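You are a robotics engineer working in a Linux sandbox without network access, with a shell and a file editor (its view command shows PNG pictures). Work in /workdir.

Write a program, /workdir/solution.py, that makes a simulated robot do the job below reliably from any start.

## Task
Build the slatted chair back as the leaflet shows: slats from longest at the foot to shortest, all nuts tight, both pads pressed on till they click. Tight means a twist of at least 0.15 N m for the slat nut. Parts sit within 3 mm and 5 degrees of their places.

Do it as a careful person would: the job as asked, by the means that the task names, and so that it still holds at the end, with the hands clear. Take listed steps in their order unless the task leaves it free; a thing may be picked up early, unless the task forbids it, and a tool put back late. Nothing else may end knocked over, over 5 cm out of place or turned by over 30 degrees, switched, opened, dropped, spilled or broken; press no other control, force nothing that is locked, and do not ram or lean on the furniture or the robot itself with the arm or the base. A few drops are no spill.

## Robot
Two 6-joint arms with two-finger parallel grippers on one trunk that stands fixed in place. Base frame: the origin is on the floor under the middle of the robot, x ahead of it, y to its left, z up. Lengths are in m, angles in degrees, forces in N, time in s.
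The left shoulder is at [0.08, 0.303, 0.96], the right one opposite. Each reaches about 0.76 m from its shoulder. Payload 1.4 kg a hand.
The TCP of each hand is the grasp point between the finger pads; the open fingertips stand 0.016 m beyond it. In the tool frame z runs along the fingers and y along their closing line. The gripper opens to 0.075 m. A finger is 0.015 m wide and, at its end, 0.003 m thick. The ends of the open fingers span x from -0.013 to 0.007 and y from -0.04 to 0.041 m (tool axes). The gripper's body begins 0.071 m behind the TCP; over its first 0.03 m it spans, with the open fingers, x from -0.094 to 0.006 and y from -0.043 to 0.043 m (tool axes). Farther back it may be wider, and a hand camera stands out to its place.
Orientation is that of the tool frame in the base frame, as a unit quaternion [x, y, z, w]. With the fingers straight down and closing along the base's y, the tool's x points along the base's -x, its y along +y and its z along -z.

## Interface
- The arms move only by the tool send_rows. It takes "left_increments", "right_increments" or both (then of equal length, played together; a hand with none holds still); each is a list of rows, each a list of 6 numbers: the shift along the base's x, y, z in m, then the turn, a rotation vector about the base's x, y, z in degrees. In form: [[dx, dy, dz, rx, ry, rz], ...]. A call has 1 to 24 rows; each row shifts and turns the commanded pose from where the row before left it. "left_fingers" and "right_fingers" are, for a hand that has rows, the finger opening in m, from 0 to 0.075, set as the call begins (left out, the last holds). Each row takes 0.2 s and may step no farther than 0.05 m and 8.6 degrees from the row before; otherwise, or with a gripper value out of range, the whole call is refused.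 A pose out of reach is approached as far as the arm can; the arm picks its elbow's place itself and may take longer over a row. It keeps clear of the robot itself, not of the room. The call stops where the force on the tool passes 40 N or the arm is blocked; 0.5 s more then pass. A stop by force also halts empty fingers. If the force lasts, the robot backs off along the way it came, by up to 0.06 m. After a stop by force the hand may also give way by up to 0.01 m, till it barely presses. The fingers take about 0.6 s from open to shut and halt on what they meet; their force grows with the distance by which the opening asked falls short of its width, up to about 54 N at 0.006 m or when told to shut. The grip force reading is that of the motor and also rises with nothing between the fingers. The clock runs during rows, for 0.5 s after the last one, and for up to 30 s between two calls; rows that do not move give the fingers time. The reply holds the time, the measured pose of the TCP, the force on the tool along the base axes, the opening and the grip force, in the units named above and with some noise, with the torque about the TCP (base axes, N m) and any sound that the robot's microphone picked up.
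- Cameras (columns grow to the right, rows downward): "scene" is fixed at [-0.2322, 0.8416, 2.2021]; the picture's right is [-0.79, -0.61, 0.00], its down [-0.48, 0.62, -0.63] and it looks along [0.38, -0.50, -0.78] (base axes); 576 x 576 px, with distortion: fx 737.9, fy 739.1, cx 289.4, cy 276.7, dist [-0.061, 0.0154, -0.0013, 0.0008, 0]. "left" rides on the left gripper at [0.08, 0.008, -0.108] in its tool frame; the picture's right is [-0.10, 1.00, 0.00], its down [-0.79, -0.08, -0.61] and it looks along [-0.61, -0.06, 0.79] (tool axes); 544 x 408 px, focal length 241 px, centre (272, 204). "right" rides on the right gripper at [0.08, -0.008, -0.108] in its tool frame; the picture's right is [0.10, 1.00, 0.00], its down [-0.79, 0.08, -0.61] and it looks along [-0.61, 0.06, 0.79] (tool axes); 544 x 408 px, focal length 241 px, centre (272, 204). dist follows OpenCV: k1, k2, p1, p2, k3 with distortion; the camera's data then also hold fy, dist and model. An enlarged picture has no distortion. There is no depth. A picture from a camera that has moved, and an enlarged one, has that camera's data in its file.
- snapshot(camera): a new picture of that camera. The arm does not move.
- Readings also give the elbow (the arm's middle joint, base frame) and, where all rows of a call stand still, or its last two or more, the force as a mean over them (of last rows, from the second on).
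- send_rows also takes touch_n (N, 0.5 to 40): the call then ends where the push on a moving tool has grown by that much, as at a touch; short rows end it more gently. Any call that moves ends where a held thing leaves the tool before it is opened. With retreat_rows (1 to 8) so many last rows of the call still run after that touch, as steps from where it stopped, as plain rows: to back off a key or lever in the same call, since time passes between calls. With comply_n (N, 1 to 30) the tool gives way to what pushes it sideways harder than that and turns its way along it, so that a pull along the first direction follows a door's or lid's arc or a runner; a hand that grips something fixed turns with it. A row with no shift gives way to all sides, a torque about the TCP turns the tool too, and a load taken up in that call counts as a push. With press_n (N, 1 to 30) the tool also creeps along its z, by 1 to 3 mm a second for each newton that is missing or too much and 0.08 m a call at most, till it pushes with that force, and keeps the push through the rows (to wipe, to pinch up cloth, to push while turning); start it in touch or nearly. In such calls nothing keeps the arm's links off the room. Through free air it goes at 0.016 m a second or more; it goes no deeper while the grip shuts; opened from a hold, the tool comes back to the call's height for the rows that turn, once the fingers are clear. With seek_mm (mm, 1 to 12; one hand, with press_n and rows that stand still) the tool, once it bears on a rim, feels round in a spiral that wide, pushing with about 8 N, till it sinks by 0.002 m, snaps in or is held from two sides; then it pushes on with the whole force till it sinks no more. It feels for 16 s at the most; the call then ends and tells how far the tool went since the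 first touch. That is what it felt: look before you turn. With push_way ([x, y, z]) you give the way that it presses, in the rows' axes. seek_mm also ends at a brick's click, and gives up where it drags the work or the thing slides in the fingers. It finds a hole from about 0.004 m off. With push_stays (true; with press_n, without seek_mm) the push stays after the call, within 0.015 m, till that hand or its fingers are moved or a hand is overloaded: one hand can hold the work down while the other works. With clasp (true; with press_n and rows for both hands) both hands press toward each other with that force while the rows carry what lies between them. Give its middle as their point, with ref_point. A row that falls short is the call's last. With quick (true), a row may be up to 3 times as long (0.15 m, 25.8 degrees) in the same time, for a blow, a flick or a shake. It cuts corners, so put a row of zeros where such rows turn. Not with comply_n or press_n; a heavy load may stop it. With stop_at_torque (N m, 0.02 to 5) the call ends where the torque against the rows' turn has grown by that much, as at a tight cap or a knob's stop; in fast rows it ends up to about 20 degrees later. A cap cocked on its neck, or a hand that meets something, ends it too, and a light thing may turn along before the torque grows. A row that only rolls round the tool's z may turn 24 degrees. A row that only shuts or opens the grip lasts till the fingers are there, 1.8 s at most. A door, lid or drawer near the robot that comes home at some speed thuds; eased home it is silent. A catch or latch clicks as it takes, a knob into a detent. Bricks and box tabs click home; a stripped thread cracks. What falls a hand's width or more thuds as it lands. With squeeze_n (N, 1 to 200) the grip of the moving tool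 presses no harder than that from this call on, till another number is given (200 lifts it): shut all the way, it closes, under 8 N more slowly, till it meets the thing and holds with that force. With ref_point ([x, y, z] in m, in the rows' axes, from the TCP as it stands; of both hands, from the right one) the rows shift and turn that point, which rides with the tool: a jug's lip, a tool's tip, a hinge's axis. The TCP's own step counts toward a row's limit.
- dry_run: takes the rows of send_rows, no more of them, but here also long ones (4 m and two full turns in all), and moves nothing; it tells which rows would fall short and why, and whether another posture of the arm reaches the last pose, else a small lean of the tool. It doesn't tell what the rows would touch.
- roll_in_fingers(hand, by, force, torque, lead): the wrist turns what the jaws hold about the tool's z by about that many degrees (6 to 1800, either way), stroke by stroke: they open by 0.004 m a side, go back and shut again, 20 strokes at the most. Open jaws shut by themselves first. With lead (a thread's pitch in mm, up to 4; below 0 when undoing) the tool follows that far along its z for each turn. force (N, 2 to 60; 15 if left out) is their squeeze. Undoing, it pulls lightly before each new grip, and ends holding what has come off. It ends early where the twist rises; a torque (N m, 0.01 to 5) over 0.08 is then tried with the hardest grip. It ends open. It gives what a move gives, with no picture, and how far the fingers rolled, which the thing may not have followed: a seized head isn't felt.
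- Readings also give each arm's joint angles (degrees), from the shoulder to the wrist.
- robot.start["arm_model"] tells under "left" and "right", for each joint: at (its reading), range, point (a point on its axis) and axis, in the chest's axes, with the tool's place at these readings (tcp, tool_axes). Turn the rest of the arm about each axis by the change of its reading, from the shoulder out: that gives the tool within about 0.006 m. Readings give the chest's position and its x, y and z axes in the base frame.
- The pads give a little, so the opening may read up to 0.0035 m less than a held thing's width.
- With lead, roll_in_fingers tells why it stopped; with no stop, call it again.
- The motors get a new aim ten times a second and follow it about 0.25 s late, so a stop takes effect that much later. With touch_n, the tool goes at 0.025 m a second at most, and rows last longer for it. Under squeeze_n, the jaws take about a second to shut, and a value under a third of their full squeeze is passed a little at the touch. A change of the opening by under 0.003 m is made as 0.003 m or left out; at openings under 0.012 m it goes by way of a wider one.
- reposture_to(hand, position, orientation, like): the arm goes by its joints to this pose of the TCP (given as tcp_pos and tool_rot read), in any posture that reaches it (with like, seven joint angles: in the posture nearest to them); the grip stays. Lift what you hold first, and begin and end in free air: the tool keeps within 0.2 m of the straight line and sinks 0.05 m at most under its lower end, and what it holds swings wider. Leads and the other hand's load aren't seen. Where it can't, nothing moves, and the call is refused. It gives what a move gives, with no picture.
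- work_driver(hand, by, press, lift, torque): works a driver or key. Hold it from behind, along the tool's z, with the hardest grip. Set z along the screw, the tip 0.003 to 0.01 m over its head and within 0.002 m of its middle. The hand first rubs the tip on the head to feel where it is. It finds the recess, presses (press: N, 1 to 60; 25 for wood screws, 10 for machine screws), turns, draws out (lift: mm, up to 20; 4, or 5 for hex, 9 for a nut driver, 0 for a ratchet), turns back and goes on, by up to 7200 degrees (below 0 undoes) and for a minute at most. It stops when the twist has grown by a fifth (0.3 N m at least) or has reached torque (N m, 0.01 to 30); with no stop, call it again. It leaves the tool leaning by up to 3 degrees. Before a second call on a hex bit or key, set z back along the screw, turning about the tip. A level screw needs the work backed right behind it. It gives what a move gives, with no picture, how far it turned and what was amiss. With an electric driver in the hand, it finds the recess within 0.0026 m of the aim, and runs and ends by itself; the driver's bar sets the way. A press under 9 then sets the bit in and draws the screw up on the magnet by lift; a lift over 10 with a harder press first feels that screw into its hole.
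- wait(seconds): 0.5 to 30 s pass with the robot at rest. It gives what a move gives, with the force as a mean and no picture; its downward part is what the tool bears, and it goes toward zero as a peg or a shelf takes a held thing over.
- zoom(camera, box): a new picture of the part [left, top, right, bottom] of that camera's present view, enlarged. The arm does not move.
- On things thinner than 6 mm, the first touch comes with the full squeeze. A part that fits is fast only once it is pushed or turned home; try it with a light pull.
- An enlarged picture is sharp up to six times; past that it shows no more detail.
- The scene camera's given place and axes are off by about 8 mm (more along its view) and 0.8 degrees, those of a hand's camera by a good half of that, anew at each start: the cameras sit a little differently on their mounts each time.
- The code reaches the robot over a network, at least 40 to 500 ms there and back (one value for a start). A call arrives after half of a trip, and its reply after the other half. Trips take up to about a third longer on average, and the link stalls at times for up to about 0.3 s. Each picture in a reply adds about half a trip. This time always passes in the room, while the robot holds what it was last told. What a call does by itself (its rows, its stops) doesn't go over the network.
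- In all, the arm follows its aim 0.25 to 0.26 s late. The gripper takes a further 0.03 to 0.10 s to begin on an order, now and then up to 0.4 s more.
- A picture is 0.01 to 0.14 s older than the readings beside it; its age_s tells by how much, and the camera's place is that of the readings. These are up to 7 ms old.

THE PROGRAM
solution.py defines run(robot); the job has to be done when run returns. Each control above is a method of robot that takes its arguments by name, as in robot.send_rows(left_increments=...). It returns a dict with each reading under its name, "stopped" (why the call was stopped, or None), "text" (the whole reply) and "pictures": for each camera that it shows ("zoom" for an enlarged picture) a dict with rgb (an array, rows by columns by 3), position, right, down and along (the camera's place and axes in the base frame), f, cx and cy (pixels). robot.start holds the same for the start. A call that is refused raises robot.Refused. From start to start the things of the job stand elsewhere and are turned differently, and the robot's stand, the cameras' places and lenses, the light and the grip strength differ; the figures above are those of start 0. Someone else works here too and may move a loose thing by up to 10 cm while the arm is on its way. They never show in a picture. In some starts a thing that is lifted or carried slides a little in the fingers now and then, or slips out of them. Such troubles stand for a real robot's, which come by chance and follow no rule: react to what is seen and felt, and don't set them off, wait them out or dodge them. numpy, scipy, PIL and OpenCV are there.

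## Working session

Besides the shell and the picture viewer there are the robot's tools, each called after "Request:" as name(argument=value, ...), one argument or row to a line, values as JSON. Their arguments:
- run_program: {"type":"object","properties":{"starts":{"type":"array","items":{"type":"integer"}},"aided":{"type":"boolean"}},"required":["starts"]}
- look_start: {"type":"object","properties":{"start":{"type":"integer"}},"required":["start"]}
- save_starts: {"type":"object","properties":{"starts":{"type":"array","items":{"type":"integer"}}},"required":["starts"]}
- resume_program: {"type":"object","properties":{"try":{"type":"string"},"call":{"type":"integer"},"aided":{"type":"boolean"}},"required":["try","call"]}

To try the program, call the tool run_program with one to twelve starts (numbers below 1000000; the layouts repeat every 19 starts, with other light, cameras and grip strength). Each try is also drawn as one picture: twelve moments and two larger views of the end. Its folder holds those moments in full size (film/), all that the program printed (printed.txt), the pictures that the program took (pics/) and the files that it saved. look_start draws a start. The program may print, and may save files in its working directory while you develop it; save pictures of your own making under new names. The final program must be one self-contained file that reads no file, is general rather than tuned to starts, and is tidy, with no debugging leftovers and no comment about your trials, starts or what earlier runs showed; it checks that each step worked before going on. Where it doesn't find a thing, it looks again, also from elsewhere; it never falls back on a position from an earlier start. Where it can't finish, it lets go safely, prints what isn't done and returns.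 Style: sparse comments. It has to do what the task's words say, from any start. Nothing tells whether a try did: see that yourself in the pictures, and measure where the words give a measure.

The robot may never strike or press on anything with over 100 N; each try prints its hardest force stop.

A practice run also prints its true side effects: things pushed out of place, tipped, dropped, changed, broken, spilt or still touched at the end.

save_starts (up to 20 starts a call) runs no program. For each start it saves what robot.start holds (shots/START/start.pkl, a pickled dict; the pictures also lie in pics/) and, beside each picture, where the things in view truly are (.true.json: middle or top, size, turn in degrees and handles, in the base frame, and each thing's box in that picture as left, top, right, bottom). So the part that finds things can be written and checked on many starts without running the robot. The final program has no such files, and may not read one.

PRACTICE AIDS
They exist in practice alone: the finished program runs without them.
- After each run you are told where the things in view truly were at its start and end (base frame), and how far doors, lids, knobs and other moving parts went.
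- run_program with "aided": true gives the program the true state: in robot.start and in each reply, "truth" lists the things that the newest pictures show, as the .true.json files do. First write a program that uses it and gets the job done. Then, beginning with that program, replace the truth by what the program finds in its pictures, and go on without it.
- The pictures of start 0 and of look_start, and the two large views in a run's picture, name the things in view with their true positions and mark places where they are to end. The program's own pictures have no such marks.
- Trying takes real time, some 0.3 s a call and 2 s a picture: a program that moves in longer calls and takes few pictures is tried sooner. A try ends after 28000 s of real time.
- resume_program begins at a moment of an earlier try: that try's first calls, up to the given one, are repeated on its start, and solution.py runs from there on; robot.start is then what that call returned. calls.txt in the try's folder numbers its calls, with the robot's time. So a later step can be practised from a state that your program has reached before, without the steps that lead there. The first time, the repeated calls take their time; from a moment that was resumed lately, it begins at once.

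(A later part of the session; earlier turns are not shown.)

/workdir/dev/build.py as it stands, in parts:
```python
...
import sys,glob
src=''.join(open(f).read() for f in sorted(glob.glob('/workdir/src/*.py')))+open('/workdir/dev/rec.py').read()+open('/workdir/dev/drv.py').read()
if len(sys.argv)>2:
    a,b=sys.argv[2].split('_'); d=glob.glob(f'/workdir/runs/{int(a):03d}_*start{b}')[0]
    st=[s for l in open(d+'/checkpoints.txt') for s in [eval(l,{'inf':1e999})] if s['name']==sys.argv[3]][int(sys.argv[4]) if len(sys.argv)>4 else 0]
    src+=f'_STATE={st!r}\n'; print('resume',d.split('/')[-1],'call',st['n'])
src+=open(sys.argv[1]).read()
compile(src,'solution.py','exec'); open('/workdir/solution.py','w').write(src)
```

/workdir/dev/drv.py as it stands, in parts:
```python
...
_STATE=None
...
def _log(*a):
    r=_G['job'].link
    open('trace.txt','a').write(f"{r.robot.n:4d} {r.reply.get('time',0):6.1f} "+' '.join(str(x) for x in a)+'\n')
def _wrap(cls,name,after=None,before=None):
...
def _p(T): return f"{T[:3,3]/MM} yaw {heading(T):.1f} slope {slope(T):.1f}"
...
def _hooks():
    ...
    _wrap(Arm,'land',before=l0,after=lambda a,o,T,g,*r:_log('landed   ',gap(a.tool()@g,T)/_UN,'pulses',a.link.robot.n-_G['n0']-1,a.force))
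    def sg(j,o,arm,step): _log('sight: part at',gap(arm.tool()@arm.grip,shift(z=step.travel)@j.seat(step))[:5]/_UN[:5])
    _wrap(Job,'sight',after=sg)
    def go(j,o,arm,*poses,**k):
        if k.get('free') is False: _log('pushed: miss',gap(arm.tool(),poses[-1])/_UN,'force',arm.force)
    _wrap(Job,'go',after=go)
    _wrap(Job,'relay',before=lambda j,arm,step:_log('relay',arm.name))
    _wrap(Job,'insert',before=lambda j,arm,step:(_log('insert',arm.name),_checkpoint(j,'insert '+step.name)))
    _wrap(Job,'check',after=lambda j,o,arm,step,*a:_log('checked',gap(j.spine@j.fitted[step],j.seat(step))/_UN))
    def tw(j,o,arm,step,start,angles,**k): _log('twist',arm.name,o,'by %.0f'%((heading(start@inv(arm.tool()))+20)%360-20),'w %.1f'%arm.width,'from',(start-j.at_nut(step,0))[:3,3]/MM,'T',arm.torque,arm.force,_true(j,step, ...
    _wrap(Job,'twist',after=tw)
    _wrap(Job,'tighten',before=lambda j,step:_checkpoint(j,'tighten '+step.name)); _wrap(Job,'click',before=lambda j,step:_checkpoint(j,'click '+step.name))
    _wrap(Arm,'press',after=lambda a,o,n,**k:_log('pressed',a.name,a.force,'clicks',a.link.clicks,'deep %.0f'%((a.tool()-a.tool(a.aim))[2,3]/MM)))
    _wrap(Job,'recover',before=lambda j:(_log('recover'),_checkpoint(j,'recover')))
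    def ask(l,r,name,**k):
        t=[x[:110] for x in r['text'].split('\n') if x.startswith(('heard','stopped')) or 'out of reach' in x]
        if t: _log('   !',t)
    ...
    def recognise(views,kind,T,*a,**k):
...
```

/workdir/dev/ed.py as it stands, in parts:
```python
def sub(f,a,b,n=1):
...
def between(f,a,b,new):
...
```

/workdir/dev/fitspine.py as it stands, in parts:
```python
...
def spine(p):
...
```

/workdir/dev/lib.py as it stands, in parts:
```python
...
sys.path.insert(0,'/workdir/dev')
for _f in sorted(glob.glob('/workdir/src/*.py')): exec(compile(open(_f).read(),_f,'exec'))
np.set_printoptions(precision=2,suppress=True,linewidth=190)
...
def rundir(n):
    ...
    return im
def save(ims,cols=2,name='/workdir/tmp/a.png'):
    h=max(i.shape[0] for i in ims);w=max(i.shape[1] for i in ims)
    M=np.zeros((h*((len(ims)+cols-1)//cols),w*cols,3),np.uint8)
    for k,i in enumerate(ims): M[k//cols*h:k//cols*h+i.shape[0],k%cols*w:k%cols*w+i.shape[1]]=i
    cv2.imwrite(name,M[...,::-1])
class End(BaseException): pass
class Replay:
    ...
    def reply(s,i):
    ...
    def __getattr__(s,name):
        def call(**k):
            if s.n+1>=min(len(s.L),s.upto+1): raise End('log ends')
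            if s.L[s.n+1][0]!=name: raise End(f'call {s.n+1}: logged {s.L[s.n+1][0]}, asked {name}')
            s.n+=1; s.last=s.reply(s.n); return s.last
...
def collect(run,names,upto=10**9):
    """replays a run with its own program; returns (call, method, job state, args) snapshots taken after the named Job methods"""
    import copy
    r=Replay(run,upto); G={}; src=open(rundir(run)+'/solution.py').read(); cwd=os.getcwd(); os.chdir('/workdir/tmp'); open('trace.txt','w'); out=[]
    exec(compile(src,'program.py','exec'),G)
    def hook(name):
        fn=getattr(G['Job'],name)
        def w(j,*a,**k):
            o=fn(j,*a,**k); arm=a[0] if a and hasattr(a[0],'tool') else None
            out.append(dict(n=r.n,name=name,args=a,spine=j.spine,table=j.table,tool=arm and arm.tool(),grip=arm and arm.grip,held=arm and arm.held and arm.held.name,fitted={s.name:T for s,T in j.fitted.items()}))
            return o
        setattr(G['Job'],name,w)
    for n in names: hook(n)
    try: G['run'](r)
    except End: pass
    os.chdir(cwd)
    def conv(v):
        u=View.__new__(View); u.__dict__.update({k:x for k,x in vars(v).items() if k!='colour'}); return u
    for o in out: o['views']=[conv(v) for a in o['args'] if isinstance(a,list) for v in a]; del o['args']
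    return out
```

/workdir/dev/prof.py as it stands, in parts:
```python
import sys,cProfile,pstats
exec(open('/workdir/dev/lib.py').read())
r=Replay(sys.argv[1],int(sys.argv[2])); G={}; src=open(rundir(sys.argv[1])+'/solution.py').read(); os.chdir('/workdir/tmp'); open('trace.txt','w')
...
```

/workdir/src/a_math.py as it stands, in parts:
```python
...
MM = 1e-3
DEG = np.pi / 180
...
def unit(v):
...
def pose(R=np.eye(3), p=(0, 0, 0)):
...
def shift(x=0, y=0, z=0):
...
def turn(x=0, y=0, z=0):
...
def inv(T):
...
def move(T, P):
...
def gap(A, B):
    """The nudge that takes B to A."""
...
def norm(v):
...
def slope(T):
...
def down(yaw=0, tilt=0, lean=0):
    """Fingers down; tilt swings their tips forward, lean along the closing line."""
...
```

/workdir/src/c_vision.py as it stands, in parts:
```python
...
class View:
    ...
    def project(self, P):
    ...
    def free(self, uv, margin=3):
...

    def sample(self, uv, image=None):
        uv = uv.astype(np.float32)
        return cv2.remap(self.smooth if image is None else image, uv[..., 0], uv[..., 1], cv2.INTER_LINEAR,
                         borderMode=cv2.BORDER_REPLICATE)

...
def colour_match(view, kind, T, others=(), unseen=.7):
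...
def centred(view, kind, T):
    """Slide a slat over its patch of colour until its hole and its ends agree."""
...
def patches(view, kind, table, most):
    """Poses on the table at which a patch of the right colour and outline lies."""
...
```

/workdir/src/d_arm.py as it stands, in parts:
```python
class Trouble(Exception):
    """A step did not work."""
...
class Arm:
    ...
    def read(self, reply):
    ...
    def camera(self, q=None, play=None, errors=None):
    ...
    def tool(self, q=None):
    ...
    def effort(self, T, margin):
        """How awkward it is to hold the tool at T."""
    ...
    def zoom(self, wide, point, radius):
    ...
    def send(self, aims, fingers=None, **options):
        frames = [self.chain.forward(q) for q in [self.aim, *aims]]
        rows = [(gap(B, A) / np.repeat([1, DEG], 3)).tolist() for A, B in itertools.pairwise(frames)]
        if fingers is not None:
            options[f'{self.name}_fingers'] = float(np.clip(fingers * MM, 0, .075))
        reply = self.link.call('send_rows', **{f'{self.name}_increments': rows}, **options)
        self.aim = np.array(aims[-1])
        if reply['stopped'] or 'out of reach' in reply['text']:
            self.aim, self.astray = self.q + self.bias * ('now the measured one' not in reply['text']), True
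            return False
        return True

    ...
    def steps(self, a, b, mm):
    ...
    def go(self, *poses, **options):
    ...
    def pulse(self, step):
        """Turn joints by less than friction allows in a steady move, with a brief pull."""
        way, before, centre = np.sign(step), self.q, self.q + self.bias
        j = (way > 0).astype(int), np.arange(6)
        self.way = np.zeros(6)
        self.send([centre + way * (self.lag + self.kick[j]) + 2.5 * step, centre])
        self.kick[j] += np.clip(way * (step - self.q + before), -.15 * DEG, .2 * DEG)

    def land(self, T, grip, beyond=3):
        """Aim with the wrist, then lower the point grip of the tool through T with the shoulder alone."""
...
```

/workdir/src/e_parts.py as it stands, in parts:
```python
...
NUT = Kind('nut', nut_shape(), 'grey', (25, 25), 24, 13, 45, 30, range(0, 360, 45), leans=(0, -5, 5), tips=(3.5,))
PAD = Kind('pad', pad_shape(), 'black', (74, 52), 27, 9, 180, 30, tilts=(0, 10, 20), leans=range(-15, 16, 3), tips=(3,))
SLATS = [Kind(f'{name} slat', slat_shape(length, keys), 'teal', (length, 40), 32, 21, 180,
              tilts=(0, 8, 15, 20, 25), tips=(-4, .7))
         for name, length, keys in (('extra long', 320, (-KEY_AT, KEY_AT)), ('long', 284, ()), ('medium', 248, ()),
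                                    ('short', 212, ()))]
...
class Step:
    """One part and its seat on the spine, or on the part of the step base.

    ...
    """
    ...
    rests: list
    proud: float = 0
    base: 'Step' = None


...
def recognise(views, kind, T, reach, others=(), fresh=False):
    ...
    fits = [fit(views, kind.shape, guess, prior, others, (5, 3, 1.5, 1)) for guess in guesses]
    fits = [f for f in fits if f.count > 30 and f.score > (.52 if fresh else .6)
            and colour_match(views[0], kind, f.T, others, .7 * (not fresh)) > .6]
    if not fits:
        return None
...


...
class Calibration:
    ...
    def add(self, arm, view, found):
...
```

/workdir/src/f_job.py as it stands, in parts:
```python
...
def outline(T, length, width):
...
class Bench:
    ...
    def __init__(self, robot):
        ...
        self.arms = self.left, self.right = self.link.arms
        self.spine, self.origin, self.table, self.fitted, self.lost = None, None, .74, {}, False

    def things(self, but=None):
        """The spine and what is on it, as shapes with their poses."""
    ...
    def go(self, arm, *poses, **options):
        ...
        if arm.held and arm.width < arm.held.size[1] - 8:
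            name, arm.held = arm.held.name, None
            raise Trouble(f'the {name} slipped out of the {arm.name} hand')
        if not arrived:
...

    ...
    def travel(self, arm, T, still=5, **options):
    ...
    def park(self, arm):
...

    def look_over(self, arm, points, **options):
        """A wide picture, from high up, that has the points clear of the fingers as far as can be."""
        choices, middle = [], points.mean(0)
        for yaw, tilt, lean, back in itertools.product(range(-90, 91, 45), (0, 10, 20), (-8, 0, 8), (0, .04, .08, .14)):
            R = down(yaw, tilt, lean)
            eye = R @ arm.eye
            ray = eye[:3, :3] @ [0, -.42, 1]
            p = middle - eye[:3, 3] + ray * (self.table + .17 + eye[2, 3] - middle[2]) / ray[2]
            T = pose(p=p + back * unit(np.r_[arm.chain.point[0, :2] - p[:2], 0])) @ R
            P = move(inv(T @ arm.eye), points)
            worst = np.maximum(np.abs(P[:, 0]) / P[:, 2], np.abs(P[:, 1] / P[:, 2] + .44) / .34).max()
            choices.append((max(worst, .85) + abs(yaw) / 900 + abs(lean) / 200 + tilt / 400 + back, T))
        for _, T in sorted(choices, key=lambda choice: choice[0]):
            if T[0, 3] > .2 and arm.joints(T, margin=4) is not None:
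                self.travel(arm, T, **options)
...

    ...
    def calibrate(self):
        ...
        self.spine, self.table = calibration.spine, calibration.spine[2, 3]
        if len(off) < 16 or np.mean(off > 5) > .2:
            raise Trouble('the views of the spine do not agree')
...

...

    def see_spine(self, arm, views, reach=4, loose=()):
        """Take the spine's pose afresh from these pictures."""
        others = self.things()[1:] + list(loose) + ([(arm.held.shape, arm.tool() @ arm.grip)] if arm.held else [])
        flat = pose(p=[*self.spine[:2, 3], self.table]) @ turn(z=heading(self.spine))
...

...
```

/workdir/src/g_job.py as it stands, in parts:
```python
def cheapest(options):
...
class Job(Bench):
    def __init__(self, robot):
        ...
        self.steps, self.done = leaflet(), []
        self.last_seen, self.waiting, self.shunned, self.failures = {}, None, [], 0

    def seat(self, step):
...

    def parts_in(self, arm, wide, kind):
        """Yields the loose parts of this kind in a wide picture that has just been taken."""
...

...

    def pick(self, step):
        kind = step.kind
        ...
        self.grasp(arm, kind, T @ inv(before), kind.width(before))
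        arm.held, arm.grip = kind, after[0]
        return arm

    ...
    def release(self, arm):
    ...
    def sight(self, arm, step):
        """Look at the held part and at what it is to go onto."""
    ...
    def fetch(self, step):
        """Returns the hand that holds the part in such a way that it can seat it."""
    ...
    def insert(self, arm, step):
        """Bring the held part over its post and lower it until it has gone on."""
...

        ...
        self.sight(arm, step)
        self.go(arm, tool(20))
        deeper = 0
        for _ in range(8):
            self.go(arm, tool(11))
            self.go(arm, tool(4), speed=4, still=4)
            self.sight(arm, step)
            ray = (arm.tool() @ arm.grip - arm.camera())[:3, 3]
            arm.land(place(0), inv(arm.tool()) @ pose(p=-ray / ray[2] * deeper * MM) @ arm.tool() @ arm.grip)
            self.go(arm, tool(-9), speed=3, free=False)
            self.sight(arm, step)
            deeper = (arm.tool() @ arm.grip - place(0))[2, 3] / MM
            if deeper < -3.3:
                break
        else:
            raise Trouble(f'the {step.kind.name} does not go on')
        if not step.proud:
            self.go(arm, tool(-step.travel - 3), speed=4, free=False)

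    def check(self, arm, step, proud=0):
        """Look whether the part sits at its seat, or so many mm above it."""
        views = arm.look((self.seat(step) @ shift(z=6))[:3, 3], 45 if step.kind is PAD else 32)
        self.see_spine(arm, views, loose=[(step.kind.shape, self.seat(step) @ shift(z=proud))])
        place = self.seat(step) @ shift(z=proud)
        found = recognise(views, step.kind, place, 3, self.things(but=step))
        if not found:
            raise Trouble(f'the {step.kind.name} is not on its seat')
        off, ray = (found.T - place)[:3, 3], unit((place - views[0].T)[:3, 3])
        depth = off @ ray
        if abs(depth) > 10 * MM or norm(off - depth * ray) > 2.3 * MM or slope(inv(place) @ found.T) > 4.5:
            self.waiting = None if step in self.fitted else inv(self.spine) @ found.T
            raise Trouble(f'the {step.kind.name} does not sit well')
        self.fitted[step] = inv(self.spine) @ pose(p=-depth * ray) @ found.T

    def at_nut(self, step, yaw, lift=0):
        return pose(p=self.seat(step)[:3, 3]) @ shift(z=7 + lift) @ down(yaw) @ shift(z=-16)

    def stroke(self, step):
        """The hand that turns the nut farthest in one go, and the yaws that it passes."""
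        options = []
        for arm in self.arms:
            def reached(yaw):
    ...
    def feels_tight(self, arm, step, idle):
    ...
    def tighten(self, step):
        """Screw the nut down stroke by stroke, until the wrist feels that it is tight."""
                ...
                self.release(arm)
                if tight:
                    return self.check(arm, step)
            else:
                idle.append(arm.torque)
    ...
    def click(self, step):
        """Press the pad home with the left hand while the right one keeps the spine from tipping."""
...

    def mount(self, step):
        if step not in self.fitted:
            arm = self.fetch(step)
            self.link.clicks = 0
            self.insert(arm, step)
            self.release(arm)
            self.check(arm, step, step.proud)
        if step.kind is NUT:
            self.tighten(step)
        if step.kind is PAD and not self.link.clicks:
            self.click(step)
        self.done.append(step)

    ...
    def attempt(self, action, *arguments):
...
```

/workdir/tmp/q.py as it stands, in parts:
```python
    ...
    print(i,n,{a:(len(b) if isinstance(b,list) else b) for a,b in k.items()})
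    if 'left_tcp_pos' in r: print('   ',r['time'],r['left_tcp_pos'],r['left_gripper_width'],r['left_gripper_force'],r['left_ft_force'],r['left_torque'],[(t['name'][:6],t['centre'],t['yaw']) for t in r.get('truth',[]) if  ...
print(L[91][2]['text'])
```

```bash
cd /workdir && cat > /tmp/e.py <<'E'
exec(open('/workdir/dev/ed.py').read())
sub('src/f_job.py',"np.mean(off > 5) > .2","np.mean(off > 8) > .2")
between('src/f_job.py',"        choices, middle = [], points.mean(0)\n","        for _, T in sorted(choices","""        choices, middle = [], points.mean(0)
        for yaw, tilt, lean in itertools.product(range(-90, 91, 45), (0, 10, 20), (-8, 0, 8)):
            R = down(yaw, tilt, lean)
            eye = R @ arm.eye
            ray = eye[:3, :3] @ [0, -.42, 1]
            for height, back in itertools.product(heights, (0, .04, .08, .14)):
                p = middle - eye[:3, 3] + ray * (self.table + height + eye[2, 3] - middle[2]) / ray[2]
                T = pose(p=p + back * unit(np.r_[arm.chain.point[0, :2] - p[:2], 0])) @ R
                P = move(inv(T @ arm.eye), points)
                worst = np.maximum(np.abs(P[:, 0]) / P[:, 2], np.abs(P[:, 1] / P[:, 2] + .44) / .34).max()
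                choices.append((max(worst, .85) + abs(yaw) / 900 + abs(lean) / 200 + tilt / 400 + back + height, T))
""")
sub('src/f_job.py',"def look_over(self, arm, points, **options):","def look_over(self, arm, points, heights=(.17,), **options):")
sub('src/d_arm.py',"self.kick[j] += np.clip(way * (step - self.q + before), -.15 * DEG, .2 * DEG)",
 "self.kick[j] = np.minimum(self.kick[j] + np.clip(way * (step - self.q + before), -.15 * DEG, .2 * DEG), 1.2 * DEG)")
sub('src/c_vision.py',"    def sample(self, uv, image=None):",'''    def shows(self, P):
        """Whether the world points P are all in sight, and from well above."""
        return self.free(self.project(move(inv(self.T), P))).all() and unit(self.T[:3, 3] - P.mean(0))[2] > .65

    def sample(self, uv, image=None):''')
sub('src/e_parts.py',"""    fits = [f for f in fits if f.count > 30 and f.score > (.52 if fresh else .6)
            and colour_match(views[0], kind, f.T, others, .7 * (not fresh)) > .6]
""","""    fits = [f for f in fits if f.count > 60 and f.score > (.6 if long else .68)
            and (colour_match(views[0], kind, f.T, others, .7 * (not fresh)) > .6 or (f.score > .72 and not fresh))]
""")
between('src/g_job.py',"    def parts_in(self","    def pick(self",'''    def parts_in(self, arm, wide, kind, glimpsed=None):
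        """Yields the loose parts of this kind in a wide picture just taken; those half in sight go to glimpsed."""
        taken = [self.spine @ T for step, T in self.fitted.items() if step.kind.colour == kind.colour] + self.shunned
        for T in patches(wide, kind, self.table, 6):
            T = centred(wide, kind, T) if kind in SLATS else T
            reach = min(norm(T[:2, 3] - other.chain.point[0, :2]) for other in self.arms)
            if reach > .62 or any(norm((T - U)[:2, 3]) < .025 for U in taken):
                continue
            found = None
            if colour_match(wide, kind, T, self.things(), 0) > .5:
                views = [wide, arm.zoom(wide, (T @ shift(z=8))[:3, 3], min(70, kind.size[0] + 10))]
                found = recognise(views, kind, T, 12, self.things(), fresh=True)
            if found:
                yield found.T
            elif glimpsed is not None and not wide.shows(outline(T, *kind.size)) and colour_match(wide, kind, T) > .5:
                glimpsed.append(T)

    def sightings(self, kind):
        """Yields loose parts of this kind with the picture that shows them, looking farther and farther afield."""
        if self.waiting is not None:
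            rest, self.waiting = self.waiting, None
            yield self.spine @ rest, None
        side, size = (1, (340, 240)) if kind in SLATS else (-1, (200, 260))
        start = self.origin + [0, .33 * side] if self.dropped is None else self.dropped
        spots = [self.origin + [x, y] for x in (-.07, .1) for y in np.arange(-.45, .5, .18)]
        areas = [outline(pose(p=[*spot, self.table]), *size) for spot in [start] + sorted(spots, key=lambda spot: norm(spot - start))]
        followed = []
        while areas:
            area, glimpsed = areas.pop(0), []
            arm = self.arms[int(area[:, 1].mean() < 0)]
            wide = self.look_over(arm, area, (.17, .22, .27), fingers=0)
            for T in self.parts_in(arm, wide, kind, glimpsed):
                yield T, wide
            for T in glimpsed[1::-1]:
                if all(norm((T - U)[:2, 3]) > .05 for U in followed):
                    followed.append(T)
                    areas.insert(0, outline(T, *np.add(kind.size, 50)))

''')
sub('src/g_job.py',"self.last_seen, self.waiting, self.shunned, self.failures = {}, None, [], 0","self.waiting, self.shunned, self.failures = None, [], 0")
sub('src/f_job.py',"        self.spine, self.origin, self.table, self.fitted, self.lost = None, None, .74, {}, False",
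"        self.spine, self.origin, self.table, self.fitted = None, None, .74, {}\n        self.lost, self.dropped = False, None")
sub('src/f_job.py',"            name, arm.held = arm.held.name, None\n","            name, arm.held, self.dropped = arm.held.name, None, arm.tool()[:2, 3]\n")
sub('src/g_job.py',"        arm.held, arm.grip = kind, after[0]\n","        arm.held, arm.grip, self.dropped = kind, after[0], None\n")
between('src/g_job.py',"        self.go(arm, tool(20))\n","    def at_nut(",'''        self.go(arm, tool(20))
        hover, deeper, height = 4, 0, 20
        for _ in range(9):
            self.go(arm, tool(hover + 8))
            self.go(arm, tool(hover), speed=4, still=4, free=False)
            self.sight(arm, step)
            height = (arm.tool() @ arm.grip - place(0))[2, 3] / MM
            if -3.3 < height < deeper + 1.5 and hover < 8:
                hover += 2.5
                continue
            if height > -3.3:
                ray = (arm.tool() @ arm.grip - arm.camera())[:3, 3]
                arm.land(place(-.8), inv(arm.tool()) @ pose(p=-ray / ray[2] * deeper * MM) @ arm.tool() @ arm.grip)
            self.go(arm, tool(-9), speed=3, free=False)
            self.sight(arm, step)
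            height = (arm.tool() @ arm.grip - place(0))[2, 3] / MM
            if not -3.3 < height < 5:
                break
            deeper = height + .8
        if height > -3.3:
            raise Trouble(f'the {step.kind.name} does not go on')
        if not step.proud:
            self.go(arm, tool(-step.travel - 3), speed=4, free=False)

    def sits(self, step, proud):
        """Look, if need be from several sides, whether the part sits at its seat or up to proud mm above it."""
        arm = min(self.arms, key=lambda arm: norm((arm.tool() - self.seat(step))[:2, 3]))
        for look in range(3):
            if look or norm((arm.tool() - self.seat(step))[:2, 3]) > .05:
                arm = self.look_from(self.seat(step), look)
            views = arm.look((self.seat(step) @ shift(z=6))[:3, 3], 45 if step.kind is PAD else 32)
            self.see_spine(arm, views, loose=[(step.kind.shape, self.seat(step) @ shift(z=proud))], but=step)
            found = recognise(views, step.kind, self.seat(step) @ shift(z=proud), 3 + 3 * look, self.things(step))
            for place in [self.seat(step) @ shift(z=z) for z in range(proud, -1, -2)] if found else []:
                off, ray = (found.T - place)[:3, 3], unit((place - views[0].T)[:3, 3])
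                if (abs(off @ ray) < 10 * MM and norm(np.cross(off, ray)) < (2.3 + proud / 6) * MM
                        and slope(inv(place) @ found.T) < 4.5 + 1.5 * proud):
                    self.fitted[step], self.waiting = inv(self.spine) @ pose(p=-(off @ ray) * ray) @ found.T, None
                    return True
            if found:
                self.waiting = inv(self.spine) @ found.T
        return False

    def look_from(self, place, side):
        """Bring an open hand over the place, turned to one of three sides; returns its arm."""
        options = []
        for arm, yaw, tilt in itertools.product(self.arms, range(-90, 91, 15), (0, 10, 20)):
            T = pose(p=[*place[:2, 3], self.table + .11]) @ down(yaw, tilt)
            options.append((arm.effort(T, 2) + abs(yaw - (0, 60, -60)[side]) / 15 + tilt / 10, arm, T))
        _, arm, T = cheapest(options)
        self.travel(arm, T, fingers=75)
        return arm

''')
sub('src/f_job.py',"def see_spine(self, arm, views, reach=4, loose=()):","def see_spine(self, arm, views, reach=4, loose=(), but=None):")
sub('src/f_job.py',"others = self.things()[1:] + list(loose)","others = self.things(but)[1:] + list(loose)")
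sub('src/g_job.py',"""                if tight:
                    return self.check(arm, step)
""","""                if tight and self.sits(step, 0):
                    return
""")
between('src/g_job.py',"    def mount(self, step):","        if step.kind is NUT:\n            self.tighten",'''    def mount(self, step):
        if step not in self.fitted:
            arm = self.fetch(step)
            self.link.clicks = 0
            self.insert(arm, step)
            self.fitted[step] = inv(self.spine) @ self.seat(step)
            self.release(arm)
        if not self.sits(step, step.proud):
            del self.fitted[step]
            self.dropped = self.seat(step)[:2, 3]
            raise Trouble(f'the {step.kind.name} does not sit on its seat')
''')
sub('src/e_parts.py',"    proud: float = 0","    proud: int = 0")
sub('dev/drv.py',"    _wrap(Job,'check',after=lambda j,o,arm,step,*a:_log('checked',gap(j.spine@j.fitted[step],j.seat(step))/_UN))",
 "    _wrap(Job,'sits',after=lambda j,o,step,*a:_log('sits',o,gap(j.spine@j.fitted[step],j.seat(step))/_UN))\n    _wrap(Job,'look_over',after=lambda j,o,arm,pts,*a,**k:_log('look',arm.name,pts.mean(0)[:2]/MM,'from',_p(arm.tool()@turn(y=180))))")
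E
python3 /tmp/e.py && cat dev/ed.py && cat > dev/e19.py <<'E'
@_guard
def run(job):
    if job.origin is None: job.attempt(job.calibrate)
    if not _STATE or _STATE['name']=='pull': job.attempt(job.pull_spine)
    for step in job.steps:
        if step not in job.done: job.attempt(job.mount,step)
    for arm in job.arms: job.park(arm)
E
grep -n "def look_over" -A22 src/f_job.py | tail -8; grep -n "def mount" -A22 src/g_job.py | tail -10
```

```text
def sub(f,a,b,n=1):
    f='/workdir/'+f; s=open(f).read(); assert s.count(a)==n,(f,a,s.count(a)); open(f,'w').write(s.replace(a,b))
def between(f,a,b,new):
    f='/workdir/'+f; s=open(f).read(); assert s.count(a)==1,(f,a,s.count(a)); i=s.index(a); j=s.index(b,i) if b else len(s); open(f,'w').write(s[:i]+new+s[j:])
77-                self.travel(arm, T, **options)
78-                return arm.snapshot()
79-        raise Trouble(f'the {arm.name} camera has no view of that place')
80-
81-    def search_spine(self, arm, **options):
82-        spots = [(.41, 0), (.48, .04), (.34, .04), (.41, -.1), (.41, .12), (.54, 0), (.27, 0)]
83-        places = [self.spine] * (self.spine is not None) + [pose(p=[*spot, self.table]) @ turn(z=90) for spot in spots]
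84-        for place in places:
395-        if step.kind is PAD and not self.link.clicks:
396-            self.click(step)
397-        self.done.append(step)
398-
399-    def recover(self):
400-        """Get both hands clear and, if the spine was lost from sight, find it again."""
401-        for arm in self.arms:
402-            self.rise(arm) if arm.held else self.release(arm)
403-        if self.lost:
404-            arm = min(self.arms, key=lambda arm: (bool(arm.held), -arm.side * self.spine[1, 3]))
```

```bash
cd /workdir && cat > dev/smoke.py <<'E'
"""smoke.py main run checkpoint calls: runs the current code on logged replies (leniently matched) to catch exceptions"""
import sys,subprocess,shutil
exec(open('/workdir/dev/lib.py').read())
main,run_,name,count=sys.argv[1:5]
src=''.join(open(f).read() for f in sorted(glob.glob('/workdir/src/*.py')))+open('/workdir/dev/rec.py').read()+open('/workdir/dev/drv.py').read()
class Lenient(Replay):
    def __getattr__(s,name):
        def call(**k):
            s.left-=1
            n=next((i for i in range(s.n+1,len(s.L)) if s.L[i][0]==name and (name=='send_rows' or s.L[i][1].get('camera')==k.get('camera'))),None)
            if n is None or s.left<0: raise End('log ends')
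            s.n=n; s.last=s.reply(n); return s.last
        return call
r=Lenient(run_); r.left=int(count)
if name!='-':
    st=[s for l in open(rundir(run_)+'/checkpoints.txt') for s in [eval(l,{'inf':1e999})] if s['name']==name][0]
    r.n=st['n']; k=max(i for i in range(r.n+1) if 'left_tcp_pos' in r.L[i][2]); r.start=r.L[k][2]; src+=f'_STATE={st!r}\n'
src+=open(main).read(); os.chdir('/workdir/tmp'); open('trace.txt','w'); G={}
exec(compile(src,'program.py','exec'),G)
try: G['run'](r)
except End as e: print(e)
print(''.join(l[:140].rstrip()+'\n' for l in open('trace.txt') if 'change' not in l)[-int(sys.argv[5]) if len(sys.argv)>5 else -2500:])
E
python3 dev/smoke.py dev/e19.py 30_8 "nut 1" 45; python3 dev/smoke.py dev/e19.py 30_14 "extra long slat" 12 800
```

```text
log ends
 511  852.9 ===== nut 1
 515  865.9 look right [ 446.5 -330.3] from [ 417.06 -355.11  917.18] yaw -2.0 slope 21.1
 516  865.9 recognise nut 0.77 n 278 [ 512.08 -431.16  762.12] yaw -0.1 slope 0.2 moved [-3.92  0.84  3.43 -0.13 -0.11 -0.14]
 516  865.9 plan [ 512.08 -431.16  762.12] yaw -0.1 slope 0.2 cost 2.2 ('right', 'tool yaw 45 tilt -0 lean -0')
 519  870.8 recognise nut 0.76 n 290 [ 510.48 -430.5   762.96] yaw 45.1 slope 0.1 moved [-1.6   0.66  0.84  0.15  0.22 45.28]
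 519  870.8 plan [ 510.48 -430.5   762.96] yaw 45.1 slope 0.1 cost 1.9 ('right', 'tool yaw 45 tilt -0 lean 0')
 522  876.9 grasp right miss [ 0.09 -1.61 -1.82 -0.1   0.   -0.12] width 25.2
 525  878.9 insert right
 528  884.7 sight: part at [-3.7   1.4  22.51  0.55 -2.61]
 531  890.4 pushed: miss [ 0.28 -0.32 -1.81 -0.05 -0.25  0.05] force [0.55 0.79 0.55]
 533  890.4 sight: part at [-0.27 -1.46  2.6  -0.04  0.06]
 533  890.4 land from [-0.27 -1.46  3.4  -0.15 -0.15 -0.66]
 544  903.0 landed    [ 0.43  0.05 -4.26  0.41 -0.24 -0.68] pulses 10 [0.62 1.55 0.48]
 545  904.8 pushed: miss [ 0.31 -0.13  3.16  0.31 -0.19 -0.16] force [-2.54 -3.24  0.21]
 547  904.8 sight: part at [-0.04  0.08 -5.78  0.06  0.96]
 551  909.3 recognise nut 0.74 n 290 [356.59  84.53 789.6 ] yaw -46.9 slope 0.6 moved [-0.26  0.53  0.02 -0.77  0.06 44.42]
 551  909.3 sits True [-0.17  0.41  6.26 -0.77  0.06 44.42]

log ends
 275  425.4 ===== extra long slat
 278  434.4 look left [420.33 433.51] from [442.29 377.01 913.96] yaw 89.8 slope 19.7
 279  434.4 recognise extra long slat none at [427.03 347.1  766.88] yaw -3.0 slope 0.0 best 0.72
 280  434.4 recognise extra long slat none at [429.1  576.78 746.88] yaw 0.0 slope 0.0 best 0.40
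 285  444.4 look left [427.03 347.1 ] from [356.11 363.97 915.06] yaw 89.6 slope 20.1
 286  444.4 recognise extra long slat none at [437.89 578.74 746.88] yaw 0.0 slope 0.0 best 0.42
```

```bash
cd /workdir && cat > /tmp/m.py <<'E'
@_guard
def run(job):
    step=job.steps[8]; job.fitted[step]=inv(job.spine)@job.seat(step)
    Arm.read0=Arm.read
    def read(a,r): a.read0(r); a.q=a.aim.copy(); a.width=25; a.torque=0.02
    Arm.read=read; Job.see_spine=lambda *a,**k:None
    job.twist0=job.twist
    try: job.tighten(step)
    except Trouble as t: print(t)
    print(job.feels_tight(job.right,step,0))
    step=job.steps[12]; job.fitted[step]=inv(job.spine)@job.seat(step)
    try: job.click(step)
    except Trouble as t: print(t)
    for k in range(3): print(job.look_from(job.seat(step),k).name)
E
python3 dev/smoke.py /tmp/m.py 30_8 "nut 1" 400 900; python3 dev/build.py dev/e19.py
```

```text
log ends
```

```bash
cd /workdir && cat >> /tmp/m.py <<'E'
_r=run
def run(robot):
    type(robot).__getattr__=lambda s,name:(lambda **k:s.reply(next(i for i in range(512,len(s.L)) if s.L[i][0]==name and not s.L[i][2].get('stopped') and (name=='send_rows' or name=='reposture_to' or 1)) ) if name=='send_rows' else {'text':'','pictures':{c:next(iter(s.reply(515)['pictures'].values())) for c in('left','right','zoom')}})
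    Arm.snapshot=lambda a:None
    _r(robot)
E
python3 dev/smoke.py /tmp/m.py 30_8 "nut 1" 400 700
```

```text
the nut does not get tight
False
the pad does not click
left
left
left
 [(0.764, -91.0)]
 511  857.5 twist right True by 3 w 25.0 from [-137.93 -666.45  107.84] T 0.02 [-0.1  0.5 -0.3] [(0.764, -91.0)]
 511  857.5 twist right True by 6 w 25.0 from [-137.93 -666.45  107.84] T 0.02 [-0.1  0.5 -0.3] [(0.764, -91.0)]
 511  857.5 twist right True by 9 w 25.0 from [-137.93 -666.45  107.84] T 0.02 [-0.1  0.5 -0.3] [(0.764, -91.0)]
 511  857.5 pushed: miss [-32.14 -70.65  23.68   1.48  -1.97 -25.06] force [-0.1  0.5 -0.3]
 511  857.5 pressed right [-0.1  0.5 -0.3] clicks 0 deep 9
 511  857.5 pushed: miss [0.94 9.04 8.12 0.97 1.47 1.27] force [ 1.5 -1.1  0. ]
 511  857.5 pressed left [ 1.5 -1.1  0. ] clicks 0 deep 9
 511  857.5 TROUBLE in click : the pad does not click
```

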